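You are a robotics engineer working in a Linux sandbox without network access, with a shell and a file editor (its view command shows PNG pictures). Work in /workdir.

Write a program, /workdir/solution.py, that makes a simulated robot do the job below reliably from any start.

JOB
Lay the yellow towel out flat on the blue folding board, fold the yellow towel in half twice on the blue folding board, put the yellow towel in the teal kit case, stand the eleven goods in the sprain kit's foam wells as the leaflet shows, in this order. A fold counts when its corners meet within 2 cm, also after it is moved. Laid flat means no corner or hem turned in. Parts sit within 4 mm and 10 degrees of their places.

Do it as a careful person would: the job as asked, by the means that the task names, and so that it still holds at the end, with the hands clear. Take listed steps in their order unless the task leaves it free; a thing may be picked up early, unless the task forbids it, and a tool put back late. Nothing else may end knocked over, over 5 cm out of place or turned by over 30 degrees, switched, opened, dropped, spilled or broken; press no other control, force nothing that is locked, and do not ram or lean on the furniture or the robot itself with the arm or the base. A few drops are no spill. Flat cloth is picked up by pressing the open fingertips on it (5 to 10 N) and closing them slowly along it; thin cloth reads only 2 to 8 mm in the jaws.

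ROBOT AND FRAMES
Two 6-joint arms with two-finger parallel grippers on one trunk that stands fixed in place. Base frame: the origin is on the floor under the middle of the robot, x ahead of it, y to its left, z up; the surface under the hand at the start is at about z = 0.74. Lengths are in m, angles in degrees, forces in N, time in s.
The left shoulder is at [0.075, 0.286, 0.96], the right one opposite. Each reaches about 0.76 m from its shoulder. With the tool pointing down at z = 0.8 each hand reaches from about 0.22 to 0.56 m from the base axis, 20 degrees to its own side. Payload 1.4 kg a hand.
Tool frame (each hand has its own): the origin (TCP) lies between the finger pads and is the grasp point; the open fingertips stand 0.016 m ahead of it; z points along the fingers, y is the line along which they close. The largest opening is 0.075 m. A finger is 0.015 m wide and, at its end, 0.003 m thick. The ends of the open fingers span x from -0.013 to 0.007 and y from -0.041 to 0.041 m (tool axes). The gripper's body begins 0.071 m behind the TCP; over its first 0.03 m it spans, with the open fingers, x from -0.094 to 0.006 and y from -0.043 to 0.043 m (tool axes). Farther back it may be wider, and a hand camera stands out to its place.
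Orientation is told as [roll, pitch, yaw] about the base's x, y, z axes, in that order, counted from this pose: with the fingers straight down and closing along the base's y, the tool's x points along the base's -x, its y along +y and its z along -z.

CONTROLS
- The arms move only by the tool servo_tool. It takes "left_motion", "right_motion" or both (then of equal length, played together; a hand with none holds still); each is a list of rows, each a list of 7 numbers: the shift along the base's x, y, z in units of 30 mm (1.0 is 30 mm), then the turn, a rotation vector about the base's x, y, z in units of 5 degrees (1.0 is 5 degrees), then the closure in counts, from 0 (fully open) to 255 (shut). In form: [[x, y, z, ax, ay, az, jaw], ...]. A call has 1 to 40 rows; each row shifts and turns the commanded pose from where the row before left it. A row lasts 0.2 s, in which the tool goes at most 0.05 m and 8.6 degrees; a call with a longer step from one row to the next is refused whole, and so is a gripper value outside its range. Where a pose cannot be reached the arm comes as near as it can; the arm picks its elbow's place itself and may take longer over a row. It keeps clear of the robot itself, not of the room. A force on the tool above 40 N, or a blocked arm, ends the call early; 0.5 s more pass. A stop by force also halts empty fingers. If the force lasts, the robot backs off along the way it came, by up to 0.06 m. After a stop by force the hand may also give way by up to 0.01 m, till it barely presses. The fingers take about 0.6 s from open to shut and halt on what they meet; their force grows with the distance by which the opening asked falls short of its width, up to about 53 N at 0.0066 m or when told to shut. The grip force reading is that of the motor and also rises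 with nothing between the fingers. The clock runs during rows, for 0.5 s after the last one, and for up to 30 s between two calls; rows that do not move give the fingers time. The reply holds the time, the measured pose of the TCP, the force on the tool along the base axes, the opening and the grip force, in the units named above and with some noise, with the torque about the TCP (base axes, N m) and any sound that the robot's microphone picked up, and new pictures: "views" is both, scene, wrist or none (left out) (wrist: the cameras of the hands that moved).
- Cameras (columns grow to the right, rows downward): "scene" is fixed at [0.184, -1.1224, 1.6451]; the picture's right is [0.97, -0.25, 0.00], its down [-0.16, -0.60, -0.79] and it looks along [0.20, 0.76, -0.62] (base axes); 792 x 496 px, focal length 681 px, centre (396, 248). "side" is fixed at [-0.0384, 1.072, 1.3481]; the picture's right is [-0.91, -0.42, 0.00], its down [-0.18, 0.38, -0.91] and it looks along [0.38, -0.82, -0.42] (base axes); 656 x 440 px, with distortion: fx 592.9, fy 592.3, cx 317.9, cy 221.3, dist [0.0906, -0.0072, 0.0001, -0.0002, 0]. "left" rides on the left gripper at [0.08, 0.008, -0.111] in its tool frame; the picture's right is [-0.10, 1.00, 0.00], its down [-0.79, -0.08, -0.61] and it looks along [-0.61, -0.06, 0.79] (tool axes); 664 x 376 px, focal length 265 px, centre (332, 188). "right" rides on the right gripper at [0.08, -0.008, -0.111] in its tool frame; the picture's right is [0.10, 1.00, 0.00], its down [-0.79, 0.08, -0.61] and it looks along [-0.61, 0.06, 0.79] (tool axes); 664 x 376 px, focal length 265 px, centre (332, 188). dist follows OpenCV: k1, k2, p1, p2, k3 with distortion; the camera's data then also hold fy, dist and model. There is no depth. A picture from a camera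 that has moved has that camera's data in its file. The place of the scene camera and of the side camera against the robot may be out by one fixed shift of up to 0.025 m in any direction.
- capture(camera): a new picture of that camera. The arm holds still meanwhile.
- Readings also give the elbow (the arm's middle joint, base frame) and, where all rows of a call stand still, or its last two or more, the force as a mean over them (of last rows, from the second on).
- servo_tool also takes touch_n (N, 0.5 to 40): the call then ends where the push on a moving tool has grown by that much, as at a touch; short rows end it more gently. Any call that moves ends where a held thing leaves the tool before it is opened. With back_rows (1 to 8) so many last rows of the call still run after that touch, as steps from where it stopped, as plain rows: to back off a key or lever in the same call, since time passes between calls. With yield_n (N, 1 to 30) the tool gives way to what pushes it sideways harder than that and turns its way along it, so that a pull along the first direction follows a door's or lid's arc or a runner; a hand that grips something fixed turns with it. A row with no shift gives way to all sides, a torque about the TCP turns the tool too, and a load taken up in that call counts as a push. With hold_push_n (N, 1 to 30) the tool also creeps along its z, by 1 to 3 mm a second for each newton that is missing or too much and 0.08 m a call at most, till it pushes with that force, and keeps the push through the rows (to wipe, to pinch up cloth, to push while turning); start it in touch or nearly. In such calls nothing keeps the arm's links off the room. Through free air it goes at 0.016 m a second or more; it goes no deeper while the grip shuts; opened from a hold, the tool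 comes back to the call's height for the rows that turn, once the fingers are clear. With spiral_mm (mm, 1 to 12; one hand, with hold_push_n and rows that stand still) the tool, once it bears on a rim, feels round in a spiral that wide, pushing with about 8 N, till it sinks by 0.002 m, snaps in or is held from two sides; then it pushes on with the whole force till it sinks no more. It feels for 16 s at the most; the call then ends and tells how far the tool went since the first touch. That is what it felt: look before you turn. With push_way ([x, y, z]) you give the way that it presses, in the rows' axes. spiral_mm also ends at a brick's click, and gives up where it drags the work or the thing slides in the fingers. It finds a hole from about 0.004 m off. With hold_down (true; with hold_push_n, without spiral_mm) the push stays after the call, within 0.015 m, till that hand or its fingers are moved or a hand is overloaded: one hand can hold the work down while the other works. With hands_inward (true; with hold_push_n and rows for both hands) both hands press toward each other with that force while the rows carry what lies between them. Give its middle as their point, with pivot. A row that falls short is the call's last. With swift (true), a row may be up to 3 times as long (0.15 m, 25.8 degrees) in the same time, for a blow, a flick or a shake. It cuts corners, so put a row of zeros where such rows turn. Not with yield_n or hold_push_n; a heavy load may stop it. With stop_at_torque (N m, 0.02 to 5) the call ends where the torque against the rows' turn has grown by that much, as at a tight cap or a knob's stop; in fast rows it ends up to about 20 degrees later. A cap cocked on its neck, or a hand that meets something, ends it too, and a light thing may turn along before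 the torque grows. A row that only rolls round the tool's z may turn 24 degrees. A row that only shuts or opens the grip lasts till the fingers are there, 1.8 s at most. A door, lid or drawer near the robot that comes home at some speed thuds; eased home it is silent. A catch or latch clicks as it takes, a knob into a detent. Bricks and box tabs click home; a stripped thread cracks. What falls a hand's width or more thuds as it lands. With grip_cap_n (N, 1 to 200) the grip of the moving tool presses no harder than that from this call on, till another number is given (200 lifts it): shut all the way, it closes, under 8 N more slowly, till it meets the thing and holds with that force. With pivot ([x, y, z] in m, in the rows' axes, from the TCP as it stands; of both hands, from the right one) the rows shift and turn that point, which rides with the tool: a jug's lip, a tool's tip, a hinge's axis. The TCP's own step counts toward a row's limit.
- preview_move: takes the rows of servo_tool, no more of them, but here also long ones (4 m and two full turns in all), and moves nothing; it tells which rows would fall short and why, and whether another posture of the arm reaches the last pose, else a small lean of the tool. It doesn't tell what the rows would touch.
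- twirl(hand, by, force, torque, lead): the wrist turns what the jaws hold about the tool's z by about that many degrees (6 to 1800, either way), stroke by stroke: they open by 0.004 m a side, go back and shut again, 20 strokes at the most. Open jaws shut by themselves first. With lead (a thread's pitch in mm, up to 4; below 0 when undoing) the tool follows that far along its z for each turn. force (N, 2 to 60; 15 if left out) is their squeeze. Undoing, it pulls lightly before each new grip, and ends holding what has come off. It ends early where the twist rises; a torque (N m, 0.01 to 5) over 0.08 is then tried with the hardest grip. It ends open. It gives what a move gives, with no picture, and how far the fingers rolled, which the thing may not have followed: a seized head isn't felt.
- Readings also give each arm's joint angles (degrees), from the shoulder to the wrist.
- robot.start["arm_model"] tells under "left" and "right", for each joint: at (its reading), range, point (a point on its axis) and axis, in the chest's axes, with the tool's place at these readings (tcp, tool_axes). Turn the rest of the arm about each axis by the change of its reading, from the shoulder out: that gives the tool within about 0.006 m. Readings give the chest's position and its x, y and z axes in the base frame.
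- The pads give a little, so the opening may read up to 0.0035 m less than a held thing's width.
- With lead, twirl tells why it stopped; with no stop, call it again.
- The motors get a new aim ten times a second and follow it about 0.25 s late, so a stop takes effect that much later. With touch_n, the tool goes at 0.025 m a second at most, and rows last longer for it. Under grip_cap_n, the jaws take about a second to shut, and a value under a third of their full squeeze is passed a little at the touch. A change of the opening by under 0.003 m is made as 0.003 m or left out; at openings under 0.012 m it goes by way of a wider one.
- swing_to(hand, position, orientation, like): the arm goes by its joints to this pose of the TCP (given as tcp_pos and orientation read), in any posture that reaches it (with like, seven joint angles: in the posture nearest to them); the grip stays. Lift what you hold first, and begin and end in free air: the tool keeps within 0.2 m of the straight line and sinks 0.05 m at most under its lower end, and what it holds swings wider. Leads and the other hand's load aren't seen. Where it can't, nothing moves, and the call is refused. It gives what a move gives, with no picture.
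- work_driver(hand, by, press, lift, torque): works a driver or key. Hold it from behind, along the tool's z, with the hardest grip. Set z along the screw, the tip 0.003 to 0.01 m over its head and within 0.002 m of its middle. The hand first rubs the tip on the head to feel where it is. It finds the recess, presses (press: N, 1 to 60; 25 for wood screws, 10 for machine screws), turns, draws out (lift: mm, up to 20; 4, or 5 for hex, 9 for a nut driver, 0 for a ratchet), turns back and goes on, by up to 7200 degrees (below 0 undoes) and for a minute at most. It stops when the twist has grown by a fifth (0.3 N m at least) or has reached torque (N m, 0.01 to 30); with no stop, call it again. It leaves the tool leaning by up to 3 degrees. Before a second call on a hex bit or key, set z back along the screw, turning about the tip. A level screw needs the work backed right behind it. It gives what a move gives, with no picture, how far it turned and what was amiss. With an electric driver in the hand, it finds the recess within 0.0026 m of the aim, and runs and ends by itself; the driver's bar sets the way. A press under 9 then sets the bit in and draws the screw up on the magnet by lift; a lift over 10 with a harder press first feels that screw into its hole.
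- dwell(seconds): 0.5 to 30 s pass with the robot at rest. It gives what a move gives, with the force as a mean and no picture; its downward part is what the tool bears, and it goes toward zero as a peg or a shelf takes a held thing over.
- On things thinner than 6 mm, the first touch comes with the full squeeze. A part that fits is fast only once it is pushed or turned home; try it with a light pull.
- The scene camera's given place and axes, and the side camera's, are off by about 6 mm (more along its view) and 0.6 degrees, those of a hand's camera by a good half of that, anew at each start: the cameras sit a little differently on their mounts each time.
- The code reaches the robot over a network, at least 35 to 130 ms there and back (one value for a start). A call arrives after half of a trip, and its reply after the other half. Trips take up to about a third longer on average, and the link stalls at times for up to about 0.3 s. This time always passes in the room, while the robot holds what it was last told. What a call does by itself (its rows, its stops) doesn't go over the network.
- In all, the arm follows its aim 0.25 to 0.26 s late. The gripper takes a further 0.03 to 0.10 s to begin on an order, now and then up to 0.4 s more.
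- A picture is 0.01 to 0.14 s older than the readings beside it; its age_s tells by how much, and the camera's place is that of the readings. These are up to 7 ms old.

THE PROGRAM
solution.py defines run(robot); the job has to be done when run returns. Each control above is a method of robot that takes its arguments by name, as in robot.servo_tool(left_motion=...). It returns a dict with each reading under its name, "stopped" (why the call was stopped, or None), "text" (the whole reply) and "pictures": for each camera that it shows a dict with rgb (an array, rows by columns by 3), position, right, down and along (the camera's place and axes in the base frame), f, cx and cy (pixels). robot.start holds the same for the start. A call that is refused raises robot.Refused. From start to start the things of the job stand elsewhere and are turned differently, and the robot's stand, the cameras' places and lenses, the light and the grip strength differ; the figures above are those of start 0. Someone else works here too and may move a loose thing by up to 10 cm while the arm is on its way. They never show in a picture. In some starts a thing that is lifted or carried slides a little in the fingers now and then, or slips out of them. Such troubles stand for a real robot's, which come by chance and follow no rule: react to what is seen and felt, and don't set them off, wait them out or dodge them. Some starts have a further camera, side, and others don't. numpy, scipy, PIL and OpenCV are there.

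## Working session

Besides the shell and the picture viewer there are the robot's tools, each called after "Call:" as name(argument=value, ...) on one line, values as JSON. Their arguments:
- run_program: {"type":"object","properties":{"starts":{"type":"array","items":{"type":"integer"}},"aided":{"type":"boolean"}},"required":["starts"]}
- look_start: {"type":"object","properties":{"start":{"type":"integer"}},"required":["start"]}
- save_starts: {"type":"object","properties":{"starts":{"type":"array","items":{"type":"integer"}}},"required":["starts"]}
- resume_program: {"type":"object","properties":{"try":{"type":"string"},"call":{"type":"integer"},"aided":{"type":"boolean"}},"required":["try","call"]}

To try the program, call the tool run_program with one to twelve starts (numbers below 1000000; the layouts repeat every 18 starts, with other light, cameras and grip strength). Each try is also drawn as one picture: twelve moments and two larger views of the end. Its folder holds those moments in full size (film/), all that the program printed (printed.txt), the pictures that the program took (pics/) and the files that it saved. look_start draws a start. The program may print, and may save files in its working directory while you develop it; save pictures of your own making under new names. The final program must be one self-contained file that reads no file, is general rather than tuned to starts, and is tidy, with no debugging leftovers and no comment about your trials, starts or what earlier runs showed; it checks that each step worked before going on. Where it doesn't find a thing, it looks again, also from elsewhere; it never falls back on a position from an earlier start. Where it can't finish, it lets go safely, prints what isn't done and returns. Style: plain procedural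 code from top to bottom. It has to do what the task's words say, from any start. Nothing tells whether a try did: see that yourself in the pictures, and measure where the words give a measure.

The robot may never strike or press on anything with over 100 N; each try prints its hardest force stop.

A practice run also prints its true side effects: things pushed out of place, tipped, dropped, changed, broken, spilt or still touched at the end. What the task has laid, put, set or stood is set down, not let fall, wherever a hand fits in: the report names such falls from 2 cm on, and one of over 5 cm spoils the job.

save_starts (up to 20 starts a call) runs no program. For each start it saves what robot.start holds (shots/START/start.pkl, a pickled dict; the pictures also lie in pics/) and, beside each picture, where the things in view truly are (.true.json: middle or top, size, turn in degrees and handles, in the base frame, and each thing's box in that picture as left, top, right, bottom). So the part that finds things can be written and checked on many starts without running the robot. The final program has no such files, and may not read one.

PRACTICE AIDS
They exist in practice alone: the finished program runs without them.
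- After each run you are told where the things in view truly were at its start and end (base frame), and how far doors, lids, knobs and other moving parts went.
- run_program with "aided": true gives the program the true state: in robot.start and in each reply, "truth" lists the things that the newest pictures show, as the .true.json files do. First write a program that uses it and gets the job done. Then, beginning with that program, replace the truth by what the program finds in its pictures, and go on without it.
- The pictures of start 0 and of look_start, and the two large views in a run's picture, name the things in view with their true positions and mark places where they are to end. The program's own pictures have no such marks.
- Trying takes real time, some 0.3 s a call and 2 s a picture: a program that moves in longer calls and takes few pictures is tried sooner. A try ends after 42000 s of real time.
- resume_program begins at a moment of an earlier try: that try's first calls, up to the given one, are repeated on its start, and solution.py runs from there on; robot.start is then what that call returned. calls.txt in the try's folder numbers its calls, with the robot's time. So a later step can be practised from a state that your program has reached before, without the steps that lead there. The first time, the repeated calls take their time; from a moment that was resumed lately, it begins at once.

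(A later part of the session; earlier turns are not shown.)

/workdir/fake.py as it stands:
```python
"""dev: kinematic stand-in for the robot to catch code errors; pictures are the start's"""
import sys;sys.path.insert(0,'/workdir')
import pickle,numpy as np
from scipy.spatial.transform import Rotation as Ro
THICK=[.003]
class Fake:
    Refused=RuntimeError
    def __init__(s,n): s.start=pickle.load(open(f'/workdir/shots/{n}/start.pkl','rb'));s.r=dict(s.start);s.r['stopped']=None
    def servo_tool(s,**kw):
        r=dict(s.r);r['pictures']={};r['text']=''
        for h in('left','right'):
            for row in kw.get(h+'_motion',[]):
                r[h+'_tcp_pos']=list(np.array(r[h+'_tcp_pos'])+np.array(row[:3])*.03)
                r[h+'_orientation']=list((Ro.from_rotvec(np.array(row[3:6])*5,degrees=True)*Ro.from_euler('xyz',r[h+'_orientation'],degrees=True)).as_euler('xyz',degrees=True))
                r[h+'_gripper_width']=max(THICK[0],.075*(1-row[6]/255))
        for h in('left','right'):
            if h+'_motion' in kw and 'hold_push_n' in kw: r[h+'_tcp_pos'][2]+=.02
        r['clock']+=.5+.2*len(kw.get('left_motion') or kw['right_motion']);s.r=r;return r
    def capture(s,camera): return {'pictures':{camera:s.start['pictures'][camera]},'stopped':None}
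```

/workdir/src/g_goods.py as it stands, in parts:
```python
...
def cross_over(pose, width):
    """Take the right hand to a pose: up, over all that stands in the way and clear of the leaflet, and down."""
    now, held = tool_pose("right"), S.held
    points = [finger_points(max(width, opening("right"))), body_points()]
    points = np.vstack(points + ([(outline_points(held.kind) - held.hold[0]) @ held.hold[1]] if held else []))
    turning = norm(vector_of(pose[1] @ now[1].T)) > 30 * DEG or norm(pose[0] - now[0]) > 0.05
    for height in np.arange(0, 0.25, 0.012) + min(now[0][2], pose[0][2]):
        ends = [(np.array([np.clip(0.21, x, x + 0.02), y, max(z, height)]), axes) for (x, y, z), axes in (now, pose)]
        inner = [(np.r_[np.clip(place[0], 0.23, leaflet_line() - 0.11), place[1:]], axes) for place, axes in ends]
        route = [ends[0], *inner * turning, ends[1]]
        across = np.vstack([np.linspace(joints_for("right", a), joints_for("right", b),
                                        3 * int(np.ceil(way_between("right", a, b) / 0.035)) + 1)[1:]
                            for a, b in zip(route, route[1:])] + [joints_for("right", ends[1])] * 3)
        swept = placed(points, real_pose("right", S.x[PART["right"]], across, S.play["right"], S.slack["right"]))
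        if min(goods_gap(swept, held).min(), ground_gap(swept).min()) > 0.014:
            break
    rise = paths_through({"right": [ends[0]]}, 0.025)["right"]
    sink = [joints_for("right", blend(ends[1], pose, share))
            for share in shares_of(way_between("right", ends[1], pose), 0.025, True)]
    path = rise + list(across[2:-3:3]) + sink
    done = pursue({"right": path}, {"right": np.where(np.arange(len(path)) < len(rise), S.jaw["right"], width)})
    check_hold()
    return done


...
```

```bash
cd /workdir && cat src/f_goods_sight.py gooddev.py solution.py tmp/dryg.py
```

```text
# -------------------------------------------------------------------------------------- seeing the goods
# A good has a kind, a foot (the middle of its underside) and axes, of which z runs from its foot to its top.
# Its pose is found by moving a coloured model of it until that covers the most pixels of the same colours.

# Each kind's profile from the middle of its foot to that of its top: share of its width, height, colour so far.
PROFILES = {
    "bandage": [(0.89, 0, "beige"), (0.99, 0.003, "beige"), (0.98, 0.0153, "beige"), (0.98, 0.0342, "navy"),
                (0.98, 0.048, "beige"), (0.88, 0.05, "beige"), (0, 0.05, "beige")],
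    "jar": [(0.93, 0, "green"), (0.99, 0.002, "green"), (0.97, 0.0395, "green"), (0, 0.041, "green")],
    "can": [(1.01, 0.0035, "white"), (1.01, 0.0638, "blue"), (0.9, 0.087, "white"), (0, 0.09, "white")],
    "roll": [(0.65, 0, "brown"), (1, 0, "white"), (1, 0.024, "grey"), (0.65, 0.025, "white"), (0, 0.025, "brown")],
    "box": [(0.98, 0, "red"), (0.97, 0.0548, "red"), (0, 0.055, "red")],
    "vial": [(0.9, 0, "pink"), (1.02, 0.012, "pink"), (1, 0.034, "pink"), (0.85, 0.0415, "pink"),
             (0.64, 0.051, "white"), (0, 0.052, "white")],
}
TOWEL_TOP = 0.775
MAIN_COLOUR = {"bandage": "beige", "jar": "green", "can": "blue", "roll": "brown", "box": "red", "vial": "pink"}

# Each colour's ranges of warmth, coolness and light, the mix of red, green and blue that measures it, and its weight.
COLOURS = {
    "beige": ((0.08, 0.26), (-0.22, -0.06), (0.12, 1.1), (1, 0, -1), 1),
    "navy": ((-0.7, 0.05), (0.22, 0.9), (0.0, 0.4), (-1, 0, 1), 0.7),
    "green": ((-2, -0.07), (-1.2, -0.03), (0.08, 1.1), (-0.5, 1, -0.5), 1),
    "blue": ((-2, -0.3), (0.38, 1.5), (0.08, 0.8), (0, -1, 1), 1),
    "brown": ((0.1, 0.6), (-0.9, -0.18), (0.0, 0.6), (1, 0, -0.9), 1),
    "red": ((0.45, 2), (-0.6, 0.06), (0.05, 0.9), (1, -1, 0), 1),
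    "pink": ((0.2, 0.85), (0.08, 0.5), (0.1, 1.1), (1, -1, 0), 1),
    "white": ((-0.08, 0.04), (0.03, 0.11), (0.25, 2), None, 0.3),
    "grey": ((-0.15, 0.06), (-0.05, 0.115), (0.15, 0.76), None, 0.3),
}


def half_size(kind):
    radius, height = GOODS[kind]
    return np.r_[BOX_HALF if kind == "box" else (radius, radius), height / 2]


def girth(kind, angles):
    """Points round a good's cross-section."""
    around = direction(angles)
    return around / (np.abs(around).max(-1, keepdims=True) if kind == "box" else 1) * half_size(kind)[:2]


def outline_points(kind):
    """Points round a good's foot and top, in its axes."""
    return np.vstack([at_height(girth(kind, np.arange(16) * np.pi / 8), z) for z in (0.0, GOODS[kind][1])])


def middle_of(good):
    return good.foot + good.axes[:, 2] * GOODS[good.kind][1] / 2


@cache
def surface(kind, step):
    """For each part of a good its colour, points all over it, and the outward area that each point stands for."""
    parts, start = [], np.zeros(2)
    for *end, colour in PROFILES[kind]:
        size = half_size(kind)[:2].mean()
        count = int(np.pi * (start[0] + end[0]) * size * norm((end - start) * [size, 1]) / step ** 2) + 8
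        along, angles = (np.arange(count)[:, None] + 0.5) / count, np.arange(count) * 2.39996
        points, beside, ahead = (at_height(spot[:, :1] * girth(kind, angles + turn), spot[:, 1])
                                 for shift, turn in ((0, 0), (0, 1e-4), (1e-4, 0))
                                 for spot in [start + (along + shift) * (end - start)])
        areas = np.cross(beside - points, ahead - points) * 2e8 * np.pi / count
        parts.append((colour, points, areas * COLOURS[colour][4]))
        start = np.array(end)
    return parts


def pixels_in(view, colour):
    ranges = zip((view.warm, view.cool, view.light), COLOURS[colour])
    return np.all([(values > low) & (values < high) for values, (low, high) in ranges], 0)


def hulls_of(mask):
    filled = mask.astype(np.uint8)
    for outline in cv2.findContours(filled, cv2.RETR_EXTERNAL, cv2.CHAIN_APPROX_SIMPLE)[0]:
        cv2.fillConvexPoly(filled, cv2.convexHull(outline), 1)
    return filled > 0


def likeness(view, colour):
    """From 1 where a picture shows a colour to -1 where it does not, passing 0 halfway across each edge."""
    if colour not in view.likeness:
        own, mix = pixels_in(view, colour), COLOURS[colour][3]
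        if colour == "brown":
            own = hulls_of(own | grow(own, 8) & (view.light < 0.2) & (view.cool < -0.01) & (view.warm > -0.02))
        like = 2.0 * own - 1
        if mix:
            amount = view.shade @ np.float32(mix)
            peak = cv2.dilate(amount * own, np.ones((7, 7)))
            like = np.where(own & grow(own, -2), 1, np.clip(4 * amount / np.maximum(peak, 1e-6) - 2, -1, 1))
            like[(peak <= 0) | (amount > 1.3 * peak)] = -1
        like, haze = (cv2.GaussianBlur(like.astype(np.float32), (0, 0), blur) for blur in (0.8, 3))
        view.likeness[colour] = np.dstack([like, np.ones_like(like), like - haze])
    return view.likeness[colour]


def covered_by(view, goods, margin):
    return grow(np.any([np.zeros(view.hidden.shape)] + [silhouette(view, good) for good in goods], 0), margin)


def evidence(view, good):
    """What a picture tells about each of a good's colours, leaving out what other goods hide or mimic."""
    others = [other for other in S.goods if other is not good]
    before = [other for other in others if norm(middle_of(other) - view.pose[0]) < norm(middle_of(good) - view.pose[0])]
    alike = covered_by(view, [other for other in others if other.kind == good.kind], 2) & ~covered_by(view, [good], -2)
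    free = ~covered_by(view, before, 2) & ~alike & (view.hidden == 0)
    free[[0, -1]] = free[:, [0, -1]] = False
    return {colour: likeness(view, colour) * free[..., None] for *_, colour in PROFILES[good.kind]}


def coverage(good, feet, axes, view, maps, step):
    """For many poses: the pixels that agree less those that don't, those seen, the edges that agree, all pixels."""
    totals = np.zeros((len(feet), 4))
    sunk = FOAM_Z if outside_box(to_frame(S.x[CASE], good.foot), CASE_HALF) < 0 else 0
    cameras, alongs = ((view.pose[0] - feet)[:, None] @ axes)[:, 0], view.pose[1][:, 2] @ axes
    for colour, points, areas in surface(good.kind, step):
        facing = np.maximum(cameras @ areas.T - (points * areas).sum(1), 0)
        points, facing = points[facing.any(0)], facing[:, facing.any(0)]
        spots = feet[:, None] + points @ axes.transpose(0, 2, 1)
        depths = np.maximum(alongs @ points.T - (cameras * alongs).sum(1, keepdims=True), 0.03)
        pixels = facing * view.f ** 2 / depths ** 3 * np.clip((spots[..., 2] - sunk) / 0.002 + 0.5, 0, 1)
        totals += np.c_[(pixels[:, None] @ sample(maps[colour], project(view, spots)))[:, 0], pixels.sum(1)]
    return totals


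def agreement(good, view):
    """What share of a good is in a picture's sight, and how well that matches the picture."""
    totals = coverage(good, good.foot[None], good.axes[None], view, evidence(view, good), 0.004)[0]
    return totals[1] / (totals[3] + 1e-6), totals[0] / (totals[1] + 0.05 * totals[3] + 1e-6)


def fit_good(good, views, shifts, turns=(), pivot=None):
    """Where pictures show a good, given some likely shifts and turns about a pivot, and how well it matches there."""
    freedoms = np.array([np.r_[shift, 0, 0, 0] for shift in shifts] + [np.r_[0, 0, 0, turn] for turn in turns])
    maps, pivot = [evidence(view, good) for view in views], middle_of(good) if pivot is None else pivot
    mean, root, chance = np.zeros(len(freedoms)), np.eye(len(freedoms)), np.random.default_rng(0)
    step = 0.0012 * 1.5 ** int(np.log(max(min(norm(good.foot - view.pose[0]) for view in views) / 0.15, 1)) / 0.4)

    def judge(amounts, step):
        moves = amounts @ freedoms
        turn = Rotation.from_rotvec(moves[:, 3:]).as_matrix()
        feet, axes = pivot + moves[:, :3] + turn @ (good.foot - pivot), turn @ good.axes
        return feet, axes, np.array([coverage(good, feet, axes, *each, step) for each in zip(views, maps)])

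    for rounds in range(12):
        steps = chance.normal(size=(8 * len(mean) + 8, len(mean))) @ root
        trials = mean + np.vstack([steps, -steps])
        totals = judge(trials, step * (2 if rounds < 6 else 1))[2]
        scores = totals @ ([1, 0, 0.5, 0] if rounds < 3 else [0.1, 0, 2, 0])
        scores = (scores / (0.2 * np.sqrt(totals[..., 3].mean(1, keepdims=True)) + 1)).sum(0)
        best = trials[np.argsort(2.5 * np.log1p(trials ** 2 / 4).sum(1) - scores)[:len(trials) // 5]]
        root = np.linalg.cholesky(0.25 * root.T @ root + 0.75 * (best - mean).T @ (best - mean) / len(best)).T
        mean = best.mean(0)
    feet, axes, totals = judge(mean[None], step)
    shares = totals[:, 0] / (totals[:, 0, 3:] + 1e-6)
    return SimpleNamespace(kind=good.kind, foot=feet[0], axes=axes[0], shown=shares[:, 1].max(),
                           match=shares[:, 0].sum() / (shares[:, 1].sum() + 0.05))


def ground_under(points):
    """The height of the table, the board, the case or the towel in it."""
    local = to_frame(S.x[CASE], points)
    outside = outside_box(local, CASE_HALF)
    ground = np.where(outside_box(to_frame(S.x[BOARD], points), BOARD_HALF) < 0.003, BOARD_Z, TABLE_Z)
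    ground = np.where(outside < 0.003, np.where(outside > -0.007, RIM_Z, FOAM_Z), ground)
    return np.where(outside_box(local - BAY_MIDDLE, BAY_HALF) < -0.015, TOWEL_TOP, ground)


def resting(kind, xy, heading, lying):
    """A good that stands at a spot, or lies there with its top toward a heading."""
    axes, half = rot_z(heading), half_size(kind)
    if lying:
        axes = axes @ rot_y(np.pi / 2) @ rot_z(np.pi / 2)
    middle = at_height(xy, ground_under(xy) + half[1 if lying else 2])
    return SimpleNamespace(kind=kind, foot=middle - half[2] * axes[:, 2], axes=axes)


def stands(good):
    return good.axes[2, 2] > np.cos(8 * DEG)


def fit_resting(good, view, spread, turn):
    """Where a picture shows a good that keeps its posture on level ground."""
    turns = [turn * UP] * (good.kind == "box" or not stands(good))
    seen = fit_good(good, [view], np.diag([spread, spread, 0.0007]), turns)
    seen.foot[2], seen.distance = good.foot[2], norm(middle_of(seen) - view.pose[0])
    return seen


def stands_out(good, view):
    """Whether a good shows against the table, the board or the case, unlike a picture or a thing in the room."""
    body = silhouette(view, good)
    around = grow(body, 7) & ~grow(body, 3) & ~covered_by(view, S.goods, 2) & (view.hidden == 0)
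    table = (np.abs(view.warm) < 0.05) & (np.abs(view.cool + 0.01) < 0.04) & (view.light > 0.45)
    return (pixels_in(view, MAIN_COLOUR[good.kind])[around].sum() < 0.3 * around.sum()
            and (ground_under(middle_of(good)) > TABLE_Z or table[around].sum() > 0.35 * around.sum()))


def good_in_patch(view, kind, uv, may_lie):
    """The standing or lying good that best explains a patch of its main colour, if there is one."""
    radius, height = GOODS[kind]
    level = height if kind == "roll" else 0.4 * height
    xy = on_level(view, uv.mean(0), TABLE_Z + level)[:2]
    xy = on_level(view, uv.mean(0), ground_under(xy) + level)[:2]
    distance = norm(at_height(xy, TABLE_Z + level) - view.pose[0])
    area = len(uv) * (distance / view.f) ** 2 / (2 * radius * (0.008 if kind == "roll" else height))
    if distance > 0.65 or not 0.05 < area < 8 or outside_box(xy - [0.48, -0.05], [0.4, 0.65]) > 0:
        return None
    best = max((fit_resting(resting(kind, xy, heading, False), view, 0.007, 0.5)
                for heading in np.arange(3 if kind == "box" else 1) * np.pi / 3), key=lambda seen: seen.match)
    if may_lie and best.match < 0.68:
        spots = on_level(view, uv, ground_under(xy) + radius)[:, :2]
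        way = heading_of(np.linalg.eigh(np.cov(spots.T))[1][:, 1])
        for turn in np.arange(4) * np.pi / 2 if height < 3 * radius else (0, np.pi):
            seen = fit_resting(resting(kind, spots.mean(0), way + turn, True), view, 0.007, 0.3)
            if seen.match > best.match + 0.08 * stands(best):
                best = seen
    return best if best.match > 0.35 and best.shown > 0.6 and stands_out(best, view) else None


def forget(good):
    S.goods = [other for other in S.goods if other is not good]


def see_goods(view, fallen=()):
    """Bring the loose goods up to date with a picture: move those it shows, drop those it lacks, add new ones."""
    for good in sorted(S.goods, key=lambda good: norm(good.foot - view.pose[0])):
        distance = norm(middle_of(good) - view.pose[0])
        if good.well is None and distance < max(1.5 * good.distance, 0.3) and agreement(good, view)[0] > 0.4:
            seen = fit_resting(good, view, 0.005 + 0.01 * distance, 0.15)
            if seen.match < 0.3 and seen.shown > 0.5:
                forget(good)
            elif seen.match > 0.3 and distance < max(good.distance, 0.2):
                vars(good).update(vars(seen))
    for kind, colour in MAIN_COLOUR.items():
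        own = pixels_in(view, colour) & ~view.yellow & (view.hidden == 0) & ~covered_by(view, S.goods, 5)
        patches, count = ndimage.label(grow(grow(grow(own, -1), 5 if kind == "bandage" else 3), -1))
        for label in np.flatnonzero(np.bincount(patches.ravel())[1:] > 12) + 1:
            seen = good_in_patch(view, kind, pixels_of(patches == label), kind in fallen)
            if seen and all(norm(middle_of(good) - middle_of(seen)) > 0.018 + 0.02 * seen.distance for good in S.goods):
                S.goods.append(SimpleNamespace(well=None, shifted=False, **vars(seen)))
# dev wrappers for the goods
DEVG=SimpleNamespace(n=0,case=None,limit=50*60)
def T_case(): return [t for t in (S.robot.truth or []) if t['name']=='teal kit case' and 'centre' in t]
def mine(p): return at_height(from_frame(np.r_[S.x[CASE][:2],S.x[BOARD][2]],np.array(p[:2])-DEVG.case),p[2])
def mm(v): return str((np.asarray(v)*1000).round().astype(int).tolist()).replace(', ',',')
def W(*a): print(*a,end=' ',file=F,flush=True)
def true_of(good,within=.03):
    if DEVG.case is None: return None
    c=middle_of(good);T=[t for t in S.robot.truth if t['name'].endswith(good.kind) and norm(mine(t['centre'])-c)<within]
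    return min(T,key=lambda t:norm(mine(t['centre'])-c)) if T else None
def err(good,within=.03):
    t=true_of(good,within);return '?' if t is None else mm(middle_of(good)-mine(t['centre']))+'%d/%d'%(np.arccos(min(good.axes[2,2],1))/DEG,t['tilt'])
@wrapper('look_at_goods')
def _(old):
    view=old();DEVG.n+=1;f=sys._getframe(2);tag=f.f_code.co_name
    if T_case(): DEVG.case=np.array(T_case()[0]['centre'][:2])
    pickle.dump(dict(view=slim(view),tag=tag,T=S.robot.truth,x=S.x,goods=S.goods,target=S.held,tool=tool_pose('right'),width=opening('right'),filled=S.filled,case_seen=view.case_seen,call=S.robot.n),open('g%03d.pkl'%DEVG.n,'wb'));return view
@wrapper('see_goods')
def _(old,view,fallen=()):
    before=list(S.goods);old(view,fallen);new=[g for g in S.goods if not any(g is b for b in before)];gone=[g for g in before if not any(g is b for b in S.goods)]
    if not S.handled: W('s%d+%d'%(DEVG.n,len(new)));new=[g for g in new if DEVG.case is not None and true_of(g,.008) is None]
    for g in new: W('NEW%d'%DEVG.n,g.kind,mm(g.foot[:2]),err(g),'m%.2f'%g.match)
    for g in gone: W('GONE%d'%DEVG.n,g.kind,mm(g.foot[:2]),err(g))
@wrapper('plan_for')
def _(old,index):
    if time.time()-S.robot.t0>DEVG.limit: raise Stuck('dev time')
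    p=old(index);W('\n%d%s%s t%d c%.1f g%d #%d'%(index,p.good.kind[:3],'*' if p.index is None else '',np.arccos(-p.take[1][2,2])/DEG*np.sign(p.take[1][2,0]),p.cost,DEVG.n+1,S.robot.n));DEVG.good=p.good;return p
@wrapper('work_jaws')
def _(old,widths,**k):
    if 'grip_cap_n' in k: g=DEVG.good;W('see',err(g))
    r=old(widths,**k)
    if 'grip_cap_n' in k: W('w%.0f'%(opening('right')*1000))
    return r
@wrapper('look_in_hand')
def _(old):
    h=S.held.hold;v=old();W('|%d%d%s'%(v.located,v.case_seen,'' if S.held.hold is not h else 'NOFIT'),err(S.held));return v
@wrapper('has_entered')
def _(old,good,index):
    r=old(good,index);W('in' if r else 'OUT'+mm(good.foot-well_place(index).foot));return r
@wrapper('check_seated')
def _(old,good,view):
    n=DEVG.n;old(good,view);last=len(S.filled)==11 and DEVG.__dict__.get('full');DEVG.full=len(S.filled)==11
    if not last or DEVG.n>n or good.well is None: W('=>',good.kind[:3] if last else '','ok' if good.well is not None else 'LOOSE','+%d'%(DEVG.n-n) if DEVG.n>n else '',err(good),'t%d r%d'%(S.reply['clock'],(time.time()-S.robot.t0)/60))
@wrapper('follow')
def _(old,*a,**k):
    r=old(*a,**k)
    if not r and 'hold_push_n' not in k: W('{#%d %s}'%(S.robot.n,(S.reply['stopped'] or '')[15:70] or re.findall(r'\(row \d+: ([^;]*); short by ([\d.]+)',S.reply['text'])[:1]))
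    return r
def _init(self,*a): Exception.__init__(self,*a);W('MISSED(%s)'%a[0])
Missed.__init__=_init
def knock(kind):
    S.search,S.handled=np.array([.4,-.3]),False;park('left');find_case('right');find_goods()
    p=min((plan_move(g) for g in S.goods if g.kind==kind),key=lambda p:p.cost);DEVG.good=g=p.good;take(p);spots,c=free_spots(g);rng=np.random.default_rng(start_no())
    turns=(rot_z(HEADINGS[::2])[:,None]@rot_y(np.array([72*DEG]))[0]@rot_z(HEADINGS[::4])).reshape(-1,3,3)
    feet=spots[:,None]+.035*UP-(turns@(half_size(kind)*UP))
    cost=c[:,None]+hold_costs(g,SimpleNamespace(foot=feet,axes=turns),g.hold,.006)+rng.random(feet.shape[:2])+10*((turns@g.hold[1])[:,2,1])**2
    i,j=np.unravel_index(cost.argmin(),cost.shape);W('knock',cost.min())
    cross_over(pose_at(SimpleNamespace(foot=feet[i,j],axes=turns[j]),g.hold),0);work_jaws({'right':[.07]*4});S.held=None;S.goods=[]
    glide({'right':[shifted(tool_pose('right'),.06*UP)]});cross_over(rest_pose('right'),OPEN)
    old=globals()['find_goods']
    def f(): S.handled=True;globals()['find_goods']=old;old()
    globals()['find_goods']=f
import sys,os;sys.path.insert(0,'/workdir')
for f in ('lib','devlib','towdev','gooddev'): exec(open('/workdir/%s.py'%f).read())
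def run(robot):
    robot=Rec(robot);set_up(robot);begin_calibration(robot.start['pictures'])
    try:
        k={0:'bandage',1:'jar',5:'can',8:'roll',11:'box',12:'vial'}.get(start_no()%18)
        if k: knock(k)
        stand_goods();P('DONE')
    except Exception: P(traceback.format_exc()[-500:])
    cross_over(rest_pose('right'),S.jaw['right'])
import sys,os,numpy as np,cv2,time;sys.path.insert(0,'/workdir')
import fake,dev
from types import SimpleNamespace
for s in map(int,sys.argv[1:]):
    os.makedirs(f'/workdir/tmp/runs/000_start{s}',exist_ok=True);os.chdir(f'/workdir/tmp/runs/000_start{s}')
    M={'__name__':'m'};exec(compile(open('/workdir/solution.py').read(),'solution.py','exec'),M);S=M['S']
    f=fake.Fake(s);T=f.start['truth']=dev.truth(s);rng=np.random.default_rng(s)
    M['locate']=lambda v:setattr(v,'located',1) or setattr(v,'case_seen',rng.random()<.9)
    G=[SimpleNamespace(kind=k,foot=np.array(t['centre'])-M['GOODS'][k][1]/2*M['UP'],axes=M['rot_z']((t['yaw']+90)*M['DEG']),well=None,shifted=False,match=.8,distance=.2) for t in T for k in [t['name'].split()[-1]] if k in M['GOODS']]
    real=M['see_goods']
    def see(view,fallen=()):
        keep=[SimpleNamespace(**vars(g)) for g in S.goods];old=S.goods;S.goods=keep
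        if rng.random()<.1: real(view,fallen)
        S.goods=old+[g for g in G if not any(g is h for h in old) and M['in_sight'](view,M['project'](view,g.foot[None]))[0]]
    M['see_goods']=see
    fg=M['fit_good']
    def fit(good,views,*a):
        if rng.random()<.1: fg(good,views,*a)
        return SimpleNamespace(kind=good.kind,foot=good.foot+rng.normal(size=3)*.001,axes=good.axes,shown=.9,match=.8 if rng.random()<.8 else .1)
    M['fit_good']=fit
    tk=M['take']
    def take(p): fake.THICK[0]=float(M['width_of'](p.good.kind,p.take));tk(p)
    M['take']=take
    M['rows_for'].__globals__['JOINT_FRICTION'][:]=1e-6
    t0=time.time();M['run'](f);print(open('dev.txt').read()[-2500:],time.time()-t0)
```

```bash
cd /workdir && sed -i 's/route = \[ends\[0\], \*inner \* turning, ends\[1\]\]/route = [ends[0], *(inner if turning else []), ends[1]]/' src/g_goods.py && rm -rf tmp/runs/000_start0 tmp/runs/000_start13; (time python tmp/dryg.py 0) 2>&1 | tail -30 | cut -c1-400 & (cd /workdir; sleep 1; python tmp/dryg.py 13 2>&1 | tail -30 | cut -c1-400); wait
```

```text
: knock(k)
          ~~~~~^^^
  File "<string>", line 52, in knock
  File "/workdir/tmp/all.py", line 1040, in find_case
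    view = look_at(hand, at_height(from_frame(S.x[CASE], patch((0, 0), CASE_HALF + 0.02)), RIM_Z), 0.93, tried)
  File "/workdir/tmp/all.py", line 1026, in look_at
    pose = viewpoint(hand, points, lowest, tried)
  File "/workdir/tmp/all.py", line 975, in viewpoint
    seen &= ~behind_beam(cameras, points)
             ^^^^^^^^^^^
NameError: name 'behind_beam' is not defined

 0.6246554851531982

real	0m1.217s
user	0m1.115s
sys	0m0.102s
2223, in stand_goods
    find_case("right")
    ~~~~~~~~~^^^^^^^^^
  File "/workdir/tmp/all.py", line 1040, in find_case
    view = look_at(hand, at_height(from_frame(S.x[CASE], patch((0, 0), CASE_HALF + 0.02)), RIM_Z), 0.93, tried)
  File "/workdir/tmp/all.py", line 1026, in look_at
    pose = viewpoint(hand, points, lowest, tried)
  File "/workdir/tmp/all.py", line 975, in viewpoint
    seen &= ~behind_beam(cameras, points)
             ^^^^^^^^^^^
NameError: name 'behind_beam' is not defined

 0.5686638355255127
```

```bash
cd /workdir && cat src/d_cloth_sight.py src/e_towel.py
```

```text
# -------------------------------------------------------------------------------------- seeing the towel

TOWEL_SIDES, MAP_STEP = np.array([0.27, 0.30]), 0.0015


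def towel_shape(views, layers=1):
    """The towel's outline as points 2 mm apart, anticlockwise, and which of them were clearly seen."""
    grid = level_grid(S.x[BOARD] - [0, 0.1, 0], BOARD_HALF + [0.1, 0.2], MAP_STEP)
    towel, ground, sure = np.zeros((3,) + grid.shape[:2], bool)
    for view in views:
        free = np.zeros(grid.shape[:2], bool)
        for z in (BOARD_Z, BOARD_Z + min(0.007 * layers - 0.0035, 0.02)):
            uv = project(view, at_height(grid, z))
            seen, yellow = in_sight(view, uv), sample(view.yellow, uv) > 0.45
            towel |= seen & yellow
            free |= seen & ~yellow & (sample(grow(view.blue | view.teal | view.pale, 2), uv) > 0.5)
        ground |= free
        sure |= free & (sight_error(view.pose[0], at_height(grid, BOARD_Z)) < 0.007)
    patches = ndimage.label(grow(grow(towel & ~ground, -2), 2))[0]
    sizes = np.bincount(patches.ravel(), minlength=2)[1:]
    if sizes.max() * MAP_STEP ** 2 < 0.02 * TOWEL_SIDES.prod():
        return None
    mask = ndimage.binary_fill_holes(towel & ~ground & grow(patches == sizes.argmax() + 1, 4))
    cells = max(cv2.findContours(mask.astype(np.uint8), cv2.RETR_EXTERNAL, cv2.CHAIN_APPROX_NONE)[0], key=len)[:, 0]
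    line = ndimage.gaussian_filter1d(grid[cells[:, 1], cells[:, 0]], 1, axis=0, mode="wrap")
    run = np.r_[0, np.cumsum(norm(np.diff(line, axis=0)))]
    even = np.arange(0, run[-1], 0.002)
    clear = grow(sure, 3)[cells[:, 1], cells[:, 0]]
    return SimpleNamespace(outline=np.c_[np.interp(even, run, line[:, 0]), np.interp(even, run, line[:, 1])],
                           clear=np.interp(even, run, clear) > 0.5,
                           spread=mask.sum() * MAP_STEP ** 2 / TOWEL_SIDES.prod(), views=views)


def cross(a, b):
    return a[..., 0] * b[..., 1] - a[..., 1] * b[..., 0]


def corner_at(shape, index):
    """The outline at an index as a corner: its point, its two hems, and whether it is a clean right angle."""
    tip, middles, hems, waves = shape.outline[index], [], [], []
    for side in (1, -1):
        points = np.take(shape.outline, index + side * np.arange(4, 21), 0, mode="wrap")
        middles.append(points.mean(0))
        hems.append(unit(points[9:].mean(0) - points[:8].mean(0)))
        waves.append(np.abs(cross(points - middles[-1], hems[-1])).max())
    meeting = middles[0] + hems[0] * cross(middles[1] - middles[0], hems[1]) / max(cross(*hems), 1e-3)
    sharp = norm(meeting - tip) < 0.008 and cross(*hems) > np.cos(20 * DEG)
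    clean = sharp and max(waves) < 0.003 and np.take(shape.clear, index + np.arange(-12, 13), mode="wrap").all()
    return SimpleNamespace(point=meeting if sharp else tip, hems=hems, index=index, clean=clean)


def corners_of(shape):
    """Every clearly seen place where the outline bends sharply outward."""
    ahead, behind = (np.roll(shape.outline, count, 0) - shape.outline for count in (-10, 10))
    bend = np.pi - (heading_of(behind) - heading_of(ahead)) % (2 * np.pi)
    peaks = (bend == ndimage.maximum_filter1d(bend, 21, mode="wrap")) & (bend > 35 * DEG) & shape.clear
    return [corner_at(shape, index) for index in np.flatnonzero(peaks)]


def outermost(shape, scores):
    """The corner of the outline that scores highest, clean ones being preferred."""
    best = np.where(shape.clear, scores, scores - 1).argmax()
    rivals = [c for c in corners_of(shape) if scores[c.index] > scores[best] - (0.025 if c.clean else 0.008)]
    return max(rivals, key=lambda c: scores[c.index] + 0.02 * c.clean, default=corner_at(shape, best))


def bulge(shape, a, b):
    """How far the outline strays from the straight line on its way from one corner to the next."""
    points = np.roll(shape.outline, -a.index, 0)[:(b.index - a.index) % len(shape.outline) + 1]
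    return np.abs(cross(points - a.point, unit(b.point - a.point))).max()


def four_corners(shape):
    """The outline's near right, far right, far left and near left corners."""
    yaw = wrap(cv2.minAreaRect(shape.outline.astype(np.float32))[2] * DEG, np.pi / 2)
    return [outermost(shape, shape.outline @ direction(yaw + turn * DEG)) for turn in (-135, -45, 45, 135)]


def sides_of(corners):
    points = np.array([corner.point for corner in corners])
    return norm(np.roll(points, -1, 0) - points)


def lies_flat(shape):
    corners = four_corners(shape)
    missing = min((np.tile(order, 2) - sides_of(corners) for order in (TOWEL_SIDES, TOWEL_SIDES[::-1])), key=norm)
    return (all(corner.clean for corner in corners) and missing.max() < 0.016 and shape.spread > 0.94
            and max(bulge(shape, corners[i - 1], corners[i]) for i in range(4)) < 0.012)


def folded_as(shape, size, slack):
    """Whether the outline is a full rectangle that is about this deep and this long."""
    corners = four_corners(shape)
    way = heading_of(corners[2].point + corners[3].point - corners[0].point - corners[1].point)
    extent = np.ptp(to_frame(np.array([0, 0, way - np.pi / 2]), shape.outline), axis=0)
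    return ((extent - size < slack).all() and (extent - size > -0.02).all()
            and shape.spread * TOWEL_SIDES.prod() > 0.8 * extent.prod())


def survey_towel(hand, points, layers=1, wanted=None):
    """Look at some points, then from elsewhere until the wanted part of the towel's outline is clear."""
    views, tried = [], []
    for _ in range(6):
        views.append(look_at(hand, at_height(points, BOARD_Z), BOARD_Z + 0.13, tried))
        shape = towel_shape(views, layers)
        if shape is None:
            points = patch(S.x[BOARD][:2] + [0, (0, -0.3, 0.15)[len(views) % 3]], 0.18)
            continue
        unclear = ~shape.clear & (wanted(shape.outline) if wanted else True)
        if unclear.sum() < 5:
            break
        points = np.vstack([shape.outline[unclear][::4] + 0.015 * direction(a * np.pi / 2) for a in range(4)])
    if shape is None:
        raise Stuck("the towel is not to be seen")
    return shape


def look_again(hand, corner, layers=1, within=0.03):
    """A corner as a hand's camera sees it from where it is now, or None where it shows none."""
    shape = towel_shape([look(hand)], layers)
    found = [c for c in corners_of(shape) if norm(c.point - corner.point) < within] if shape else []
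    return min(found, key=lambda c: norm(c.point - corner.point), default=None)


# ------------------------------------------------------------------------------------ handling the towel

BESIDE, PINCHED, TOWEL_TIME = 0.017, 0.031, 1800


def cloth_grip(hand, point, inward, width, depth, layers, turns=(-10, 10), heading=None, other=None):
    """How to pinch the cloth at some depth within a point; the outer finger dips beside an edge of so many layers."""
    dip = np.arcsin(0.0022 * (layers + 1) / width) if layers else 0.0
    turns, sides, tilts = combinations(np.linspace(*turns, 9) * DEG, [1, -1], np.arange(-40, 60, 2.5) * DEG)
    headings = inward + turns + sides * np.pi / 2
    axes = rot_z(headings) @ rot_x(-sides * dip) @ attitude(0, tilts)
    middles = at_height(point + depth * direction(inward + turns), BOARD_Z + 0.003 * max(layers, 1))
    cost = 2 * turns ** 2 + (tilts - 8 * DEG) ** 2 + (0 if heading is None else 0.2 * wrap(headings - heading) ** 2)
    pose, cost = easiest(hand, middles, axes, cost, width, S.q[OTHER[hand]] if other is None else other)
    inner = np.sign(pose[1][:2, 1] @ direction(inward))
    return SimpleNamespace(pose=pose, cost=cost, width=width, pin=FINGERTIPS + [0, inner * width / 2, 0],
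                           inward=at_height(inner * pose[1][:2, 1], 0.0))


def corner_grips(choices):
    """How to pinch corners, each chosen with one of its two hems and a heading for the hand."""
    grips = {}
    for hand in sorted(choices, reverse=True):
        corner, hem, heading = choices[hand]
        other = OTHER[hand]
        if other in choices:
            posture = joints_for(other, grips[other].pose if grips else rest_pose(other))
        else:
            posture = S.q[other]
        inward = heading_of(corner.hems[hem]) + (np.pi / 2, -np.pi / 2)[hem]
        grips[hand] = cloth_grip(hand, corner.point + BESIDE * corner.hems[hem], inward, 0.039, 0.0125, 1,
                                 ((-45, 10), (-10, 45))[hem], heading, posture)
        grips[hand].corner = corner.point
    return grips


def cost_of(grips):
    return sum(grip.cost for grip in grips.values())


def holds_cloth(hand):
    return 0.001 < opening(hand) < 0.04


def hover(grips):
    for hand in sorted(grips):
        if not np.isfinite(cost_of(grips)) or not travel(hand, shifted(grips[hand].pose, 0.075 * UP), grips[hand].width):
            raise Missed("the cloth is out of reach")


def press_and_close(grips):
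    """Press the open fingertips on the cloth and close them slowly; notes in each grip where it took hold."""
    glide({hand: [shifted(grip.pose, 0.035 * UP), shifted(grip.pose, 0.001 * UP)] for hand, grip in grips.items()},
          [0.025, 0.015], {hand: grip.width for hand, grip in grips.items()}, free=False)
    if "out of reach" in S.reply["text"]:
        raise Missed("the cloth is out of reach")
    bear_down(grips, 6)
    for hand, grip in grips.items():
        grip.spot = (tool_pose(hand)[0] + tool_pose(hand)[1] @ grip.pin)[:2]
    rows = int(max(grip.width for grip in grips.values()) / 0.0048)
    if not work_jaws({hand: np.linspace(opening(hand), 0, rows) for hand in grips}, hold_push_n=7, push_way=[0, 0, -1]):
        work_jaws({hand: np.zeros(2) for hand in grips}, free=False)
    for hand, grip in grips.items():
        grip.shut, grip.tip, grip.heading, grip.roll = tool_pose(hand), tip_of(hand), heading_now(hand), roll_now(hand)


def pinch(grips):
    """Take hold of the cloth and lift it a little; a hand that closes on nothing tries again farther in."""
    if not np.isfinite(cost_of(grips)):
        raise Missed("the cloth is out of reach")
    empty = grips
    for _ in range(3):
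        press_and_close(empty)
        empty = {hand: grip for hand, grip in empty.items() if not holds_cloth(hand)}
        for grip in empty.values():
            grip.pose = shifted(grip.pose, 0.007 * grip.inward)
        if not empty:
            break
    else:
        raise Missed("the fingers closed on nothing")
    lifts = {}
    for hand, grip in grips.items():
        slack = 0.004 * unit(tip_of(OTHER[hand]) - tip_of(hand)) * (S.jaw[OTHER[hand]] == 0)
        lifts[hand] = [shifted(grip.shut, slack + at_height(0.6 * (grip.spot - grip.tip[:2]), 0.035))]
    carry_cloth(lifts, 0.015)


def carry_cloth(plans, stride):
    """Move the hands through their poses, making sure that they keep hold of the cloth."""
    done = pursue(paths_through(plans, stride))
    if not all(holds_cloth(hand) for hand in plans):
        raise Missed("the towel slipped")
    if not done:
        raise Missed("the arm was stopped")


def pinch_corners(choices):
    """Pinch corners after a close look at them; gives the grips."""
    hover(corner_grips(choices))
    seen = {hand: look_again(hand, choice[0]) for hand, choice in choices.items()}
    if any(seen[hand] is None and choices[hand][0].clean for hand in choices):
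        raise Missed("the corner is not where it was")
    grips = corner_grips({hand: (seen[hand] or corner, *rest) for hand, (corner, *rest) in choices.items()})
    pinch(grips)
    return grips


def lead(ways, stride=0.03):
    """Lead the fingertips of one hand or both, with the cloth, through stops; gives their last poses."""
    plans = {}
    for hand, stops in ways.items():
        plans[hand], costs = zip(*[pose_for_tip(hand, *stop) for stop in stops])
        if not np.isfinite(costs).all():
            raise Missed("the towel's way is out of reach")
    carry_cloth(plans, stride)
    return {hand: poses[-1] for hand, poses in plans.items()}


def let_go(hands, sweep=(0, 0)):
    """Open the fingers and draw them off the cloth, sweeping its hem outward."""
    away = at_height(sweep, 0.0)
    start = {hand: (tool_pose(hand), min(max(opening(hand), 0.004), 0.03)) for hand in hands}
    steps = np.array([(0, 0, 0.008), (0.05, 0.001, 0.016), (0.12, 0.002, 0.024), (0.2, 0.004, 0.032),
                      (0.3, 0.006, 0.04), (0.5, 0.006, 0.04), (0.75, 0.007, 0.04), (0.95, 0.012, 0.04),
                      (1, 0.028, 0.04), (0.9, 0.05, 0.04), (0.7, 0.075, 0.04), (0.6, 0.09, 0.04)])
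    pursue({hand: [joints_for(hand, shifted(pose, share * away + z * UP)) for share, z, _ in steps]
            for hand, (pose, _) in start.items()}, {hand: width + steps[:, 2] for hand, (_, width) in start.items()})


def give_up_grips():
    """Set down on the board whatever the hands still hold of the towel."""
    tips = {hand: tip_of(hand) for hand in HANDS if S.jaw[hand] == 0 and holds_cloth(hand)}
    if not tips:
        return
    middle, plans = np.mean(list(tips.values()), 0), {}
    room = BOARD_HALF - (0.1 if middle[2] > BOARD_Z + 0.06 else 0.02)
    shift = np.clip(middle[:2], S.x[BOARD][:2] - room, S.x[BOARD][:2] + room) - middle[:2]
    for hand, tip in tips.items():
        stops = [pose_for_tip(hand, at_height(tip[:2] + shift, z), heading_now(hand)) for z in (tip[2], BOARD_Z + 0.025)]
        plans[hand] = [pose if np.isfinite(cost) else tool_pose(hand) for pose, cost in stops]
    glide(plans, 0.025)
    let_go(tips)


def lay_out(ends, headings, way, length, drag, low=0.014, tilt=10 * DEG):
    """Let the cloth hang from the hands, then draw it along `way` over the board till they are at their ends."""
    ways = {}
    for hand, end in ends.items():
        stops = [(length + drag - 0.04, length + 0.03), (length + drag, length + 0.03),
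                 (length + drag - 0.025, length), (0.045, low + 0.03), (0, low)]
        ways[hand] = [(at_height(end - back * direction(way), BOARD_Z + z), headings[hand], 0,
                       tilt if hand == "right" else 10 * DEG) for back, z in stops]
        first = 0.75 * tip_of(hand) + 0.25 * ways[hand][0][0]
        ways[hand].insert(0, (at_height(first, BOARD_Z + 0.55 * length), heading_now(hand)))
    return lead(ways, [0.03, 0.035, 0.015, 0.015, 0.025, 0.02])


# --------------------------------------------------------------------------------- laying the towel flat

def on_board(points, margin):
    return outside_box(to_frame(S.x[BOARD], points), BOARD_HALF).max() < margin


def near_right(depth):
    """Where the near right corner of a towel of this depth lies best for both arms."""
    near, right = S.x[BOARD][:2] - BOARD_HALF
    return np.array([np.clip(0.266, near + 0.018, near + 2 * BOARD_HALF[0] - depth - 0.006), right + 0.02])


def lay_sheet(span, hem, headings):
    """Lay the towel, held beside the ends of a hem this long, from the near side of the board to the far side."""
    depth = TOWEL_SIDES[int(hem < TOWEL_SIDES.mean() - 0.004)]
    end = near_right(depth) + [depth - PINCHED, (TOWEL_SIDES.sum() - depth - span) / 2 + 0.003]
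    settle(lay_out({"right": end, "left": end + [0, span - 0.006]}, headings, 0, depth - PINCHED, 0.04), 0.004)
    let_go(HANDS, (0.03, 0))


def pick_up(shape):
    """Pinch the towel with the left hand near its outline: if a corner shows, a little way along a hem from that."""
    middle, S.picks = shape.outline.mean(0), S.picks + 1
    scores = norm(shape.outline - middle) + 0.02 * unit(shape.outline - middle) @ direction(2.4 * S.picks)
    start = outermost(shape, scores)
    spots = [start.point + 0.07 * start.hems[i] + 0.024 * start.hems[1 - i] for i in (S.picks % 2, 1 - S.picks % 2)]
    spots = spots * int(start.clean) + [point + 0.028 * unit(middle - point)
                                        for point in [start.point, *shape.outline[np.argsort(-scores)[::10]]]]
    for spot in spots + [middle]:
        local = to_frame(S.x[CASE], spot)
        if outside_box(local, CASE_HALF) > 0.035 or outside_box(local - BAY_MIDDLE, BAY_HALF) < -0.035:
            grips = {"left": cloth_grip("left", spot, heading_of(middle - spot), 0.036, 0, 0, (-80, 80), 0)}
            if np.isfinite(cost_of(grips)):
                hover(grips)
                seen = towel_shape(shape.views + [look("left")])
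                if seen is None or seen.spread < 0.75 * shape.spread:
                    raise Missed("the towel has been moved")
                return pinch(grips)
    raise Missed("the towel is out of reach")


def draw_tail():
    """Draw the towel out over the board with the left hand, so that a corner trails; gives that corner."""
    line = near_right(0.2) + [0.085, 0.035]
    lay_out({"left": line + [0, 0.36]}, {"left": 0}, np.pi / 2, 0.385, 0.08, 0.02)
    held = tip_of("left")[:2]
    shape = survey_towel("right", patch(line + [0, 0.05], 0.1), wanted=lambda points: points[:, 1] < line[1] + 0.17)
    tail = outermost(shape, norm(shape.outline - held))
    if norm(tail.point - held) < 0.25:
        raise Missed("the towel hangs too short")
    return tail


def unfurl(shape):
    """Get from a heap to two neighbouring corners: the one that trails, and the one that hangs lowest beside it."""
    pick_up(shape)
    tail = draw_tail()
    choice = min(({"right": (tail, hem, None)} for hem in (0, 1)), key=lambda choice: cost_of(corner_grips(choice)))
    span = norm(pinch_corners(choice)["right"].spot - tip_of("left")[:2])
    end = near_right(0.2) + [0.02, 0.025]
    lay_out({"right": end, "left": end + [0, span - 0.004]}, {"right": 30 * DEG, "left": 0}, np.pi, 0.22, 0.05,
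            tilt=35 * DEG)
    let_go(["left"])
    shape = survey_towel("left", patch(end + [0.17, span / 2], 0.12), wanted=lambda points: points[:, 0] > end[0] + 0.1)
    apex = outermost(shape, shape.outline[:, 0])
    grip = pinch_corners({"left": (apex, 1, heading_of(apex.hems[1]) + np.pi)})["left"]
    span = np.clip(norm(grip.spot - tip_of("right")[:2]), *TOWEL_SIDES - 0.05)
    lay_sheet(span, span + 0.035, {"right": 10 * DEG, "left": 90 * DEG})


def best_hem(shape):
    """The whole straight hem with two clean corners that the hands can best take, as a choice for each hand."""
    corners, best, choice = [corner for corner in corners_of(shape) if corner.clean], np.inf, None
    for left, right in zip(corners, corners[1:] + corners[:1]):
        length = norm(left.point - right.point)
        if TOWEL_SIDES[0] - 0.035 < length < TOWEL_SIDES[1] + 0.012 and bulge(shape, left, right) < 0.025:
            for pair in ({"left": (left, 0), "right": (right, 1)}, {"left": (right, 1), "right": (left, 0)}):
                way = heading_of(pair["left"][0].point - pair["right"][0].point)
                pair = {hand: (*pair[hand], way) for hand in HANDS}
                cost = cost_of(corner_grips(pair)) + wrap(way - np.pi / 2) ** 2
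                if cost < best and abs(wrap(way - np.pi / 2)) < 105 * DEG:
                    best, choice = cost, pair
    return choice


def spread_out(shape):
    """Bring the towel nearer to lying flat: lay it anew by one of its hems if one shows, else unfurl it."""
    choice = best_hem(shape) if shape.spread > 0.6 and S.relaid < 3 else None
    S.relaid = S.relaid + 1 if choice else 0
    if choice:
        left, right = map(pinch_corners(choice).get, HANDS)
        lay_sheet(norm(left.spot - right.spot), norm(left.corner - right.corner), dict.fromkeys(HANDS, np.pi / 2))
    else:
        unfurl(shape)
    return patch(near_right(0.285) + 0.14, 0.15)


def near_corners(corners):
    way = heading_of(corners[3].point - corners[0].point)
    return {"right": (corners[0], 1, way), "left": (corners[3], 0, way)}


def ready_to_fold(shape):
    """Whether the towel lies flat, on the board, and where the hands can fold it."""
    corners = four_corners(shape)
    points = np.array([corner.point for corner in corners])
    far_end = at_height(points[1] + [-PINCHED, BESIDE], BOARD_Z + 0.014)
    return (lies_flat(shape) and on_board(points, 0.005) and abs(heading_of(points[1] - points[0])) < 20 * DEG
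            and cost_of(corner_grips(near_corners(corners))) < 3 and pose_for_tip("right", far_end, np.pi / 2)[1] < 2)


# ------------------------------------------------------------------------------------- folding the towel

def flip(grips, goals, layers, stagger):
    """Carry the pinched corners over in a bow and lay them on their goals, `stagger` to the left of them."""
    way = heading_of(sum(goals[hand].point - grip.corner for hand, grip in grips.items()))
    low = 0.004 + 0.009 * layers
    for shares, heights in (((0.15, 0.32, 0.52), (0.7, 0.93, 1)), ((0.7, 0.87, 0.97), (0.88, 0.58, 0.3))):
        starts = {hand: grip.spot for hand, grip in grips.items()}
        ends = {hand: from_frame(np.r_[goals[hand].point, way],
                                 to_frame(np.r_[grip.corner, way], grip.spot) * [-1, 1] + [0, stagger])
                for hand, grip in grips.items()}
        if len(grips) == 2:
            excess = max(norm(ends["left"] - ends["right"]) - norm(starts["left"] - starts["right"]), -0.003) + 0.003
            for hand in HANDS:
                starts[hand] = starts[hand] - SIDE[hand] * 0.004 * direction(way + np.pi / 2)
                ends[hand] = ends[hand] - SIDE[hand] * excess / 2 * direction(way + np.pi / 2)
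        high = np.mean([norm(ends[hand] - starts[hand]) for hand in grips]) / 2 + 0.007 * layers - 0.009
        turns = {hand: 2 * wrap(way - np.pi / 2 - grip.heading, np.pi) for hand, grip in grips.items()}
        poses = lead({hand: [(at_height(starts[hand] + share * (ends[hand] - starts[hand]), BOARD_Z + height * high),
                              grip.heading + share * np.clip(turns[hand], -0.4, 0.4))
                             for share, height in zip(shares, heights)] for hand, grip in grips.items()}, 0.02)
        if shares[-1] < 0.9:
            for hand in grips:
                seen = look_again(hand, goals[hand], layers, 0.045) or goals[hand]
                if norm(seen.point - goals[hand].point) < 0.007:
                    seen.point = (seen.point + goals[hand].point) / 2
                goals[hand] = seen
    poses = {hand: (at_height(ends[hand], BOARD_Z + low) - axes @ FINGERTIPS, axes) for hand, (_, axes) in poses.items()}
    carry_cloth({hand: [pose] for hand, pose in poses.items()}, 0.01)
    settle(poses, 0.0025)
    let_go(grips, (0.035 * layers - 0.005) * direction(way))


def first_fold(shape):
    """Fold the near hem onto the far one, with a hand beside each corner."""
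    corners = four_corners(shape)
    sides = sides_of(corners)
    S.size = TOWEL_SIDES if sides[0] + sides[2] < sides[1] + sides[3] else TOWEL_SIDES[::-1]
    flip(pinch_corners(near_corners(corners)), {"right": corners[1], "left": corners[2]}, 1, 0.005)
    return patch(shape.outline.mean(0) + [0.07, 0], (0.08, 0.16))


def pinch_side(shape, side, beside, layers, width):
    """Pinch all layers on the left or the right side, some way from the far corner; gives the corners and the grip."""
    for close_look in (True, False):
        corners = four_corners(shape)
        far, near = (corners[i].point for i in ((2, 3) if side > 0 else (1, 0)))
        grip = cloth_grip("left", far + beside * unit(near - far), heading_of(near - far) + side * np.pi / 2,
                          width, width / 2 - 0.003, layers)
        if close_look:
            hover({"left": grip})
            before, shape = shape, towel_shape(shape.views + [look("left")], layers)
            if shape is None or shape.spread < 0.8 * before.spread:
                raise Missed("the towel has been moved")
    grip.corner = far
    pinch({"left": grip})
    if opening("left") < 0.0029 * layers:
        carry_cloth({"left": [shifted(grip.shut, at_height(grip.spot - grip.tip[:2], 0.008))]}, 0.015)
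        let_go(["left"], -0.06 * grip.inward)
        raise Missed("the fingers did not take all layers")
    return corners, grip


def second_fold(shape):
    """Fold the strip's right end onto its left end."""
    corners, grip = pinch_side(shape, -1, 0.055, 2, 0.055)
    flip({"left": grip}, {"left": corners[2]}, 2, 0)
    return patch(shape.outline.mean(0) + [0, 0.07], 0.085)


def put_in_case(shape):
    """Carry the folded towel by its hems, near its four corners, and lay it in the case's bay."""
    find_case("right")
    park("right")
    corners, grip = pinch_side(shape, 1, 0.035, 4, 0.058)
    depth, length = sides_of(corners).reshape(2, 2).mean(0)
    hang = length - 0.02
    first = np.r_[corners[2].point, heading_of(corners[2].point - corners[3].point)]

    def lead_in(frame, stops, stride):
        lead({"left": [(at_height(from_frame(frame, to_frame(first, grip.tip) - [0, right]), BOARD_Z + z),
                        grip.heading + frame[2] - first[2], share * grip.roll) for right, z, share in stops]}, stride)

    def bay():
        return np.r_[from_frame(S.x[CASE], BAY_MIDDLE + [depth / 2, length / 2 + 0.005]), S.x[CASE][2]]

    lead_in(first, [(0.3 * hang, 0.7 * hang, 0.5), (0.7 * hang, hang + 0.01, 0), (0.8 * hang, hang + 0.05, 0)], 0.02)
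    lead_in(bay(), [(hang + 0.015, hang + 0.05, 0)], 0.025)
    look("scene")
    lead_in(bay(), [(hang + 0.015, hang + 0.015, 0), (hang - 0.025, hang - 0.02, 0), (0.3 * hang, 0.5 * hang, 0.5),
                    (0.01, 0.04, 1), (0, 0.016, 1)], 0.015)
    let_go(["left"], 0.025 * direction(S.x[CASE][2] + np.pi / 2))
    return patch(from_frame(S.x[CASE], BAY_MIDDLE), 0.1)


def has_reached(stage, shape):
    """Whether the towel lies flat (0), folded once (1), folded twice (2), or so folded in the case (3)."""
    if stage < 1:
        return stage < 0 or ready_to_fold(shape)
    if stage < 3:
        return folded_as(shape, S.size / [2, stage], 0.022) and on_board(shape.outline, 0.015)
    in_bay = outside_box(to_frame(S.x[CASE], shape.outline) - BAY_MIDDLE, BAY_HALF).max() < 0.003
    return folded_as(shape, S.size / 2, 0.022) and in_bay


def pack_towel():
    """Look at the towel and take the next step with it, starting over where a step has gone wrong."""
    S.picks = S.relaid = 0
    stages, layers, points, begun = [-1], 1, patch(near_right(0.285) + 0.14, 0.15), S.reply["clock"]
    while S.reply["clock"] - begun < TOWEL_TIME:
        park("right")
        shape = survey_towel("left", points, layers)
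        hoped = [stages[-1] + 1] + [stages[-1]] * (len(set(stages[-3:])) > 1) + [-1]
        stage = next(each for each in hoped if has_reached(each, shape))
        if stage == 3:
            return
        stages.append(stage)
        try:
            points = (spread_out, first_fold, second_fold, put_in_case)[stage + 1](shape)
            layers = (1, 2, 4, 4)[stage + 1]
        except Missed:
            give_up_grips()
            points, layers = patch(shape.outline.mean(0), 0.14), (1, 1, 2, 4)[stage + 1]
    raise Stuck("the towel does not come to lie neatly")
```

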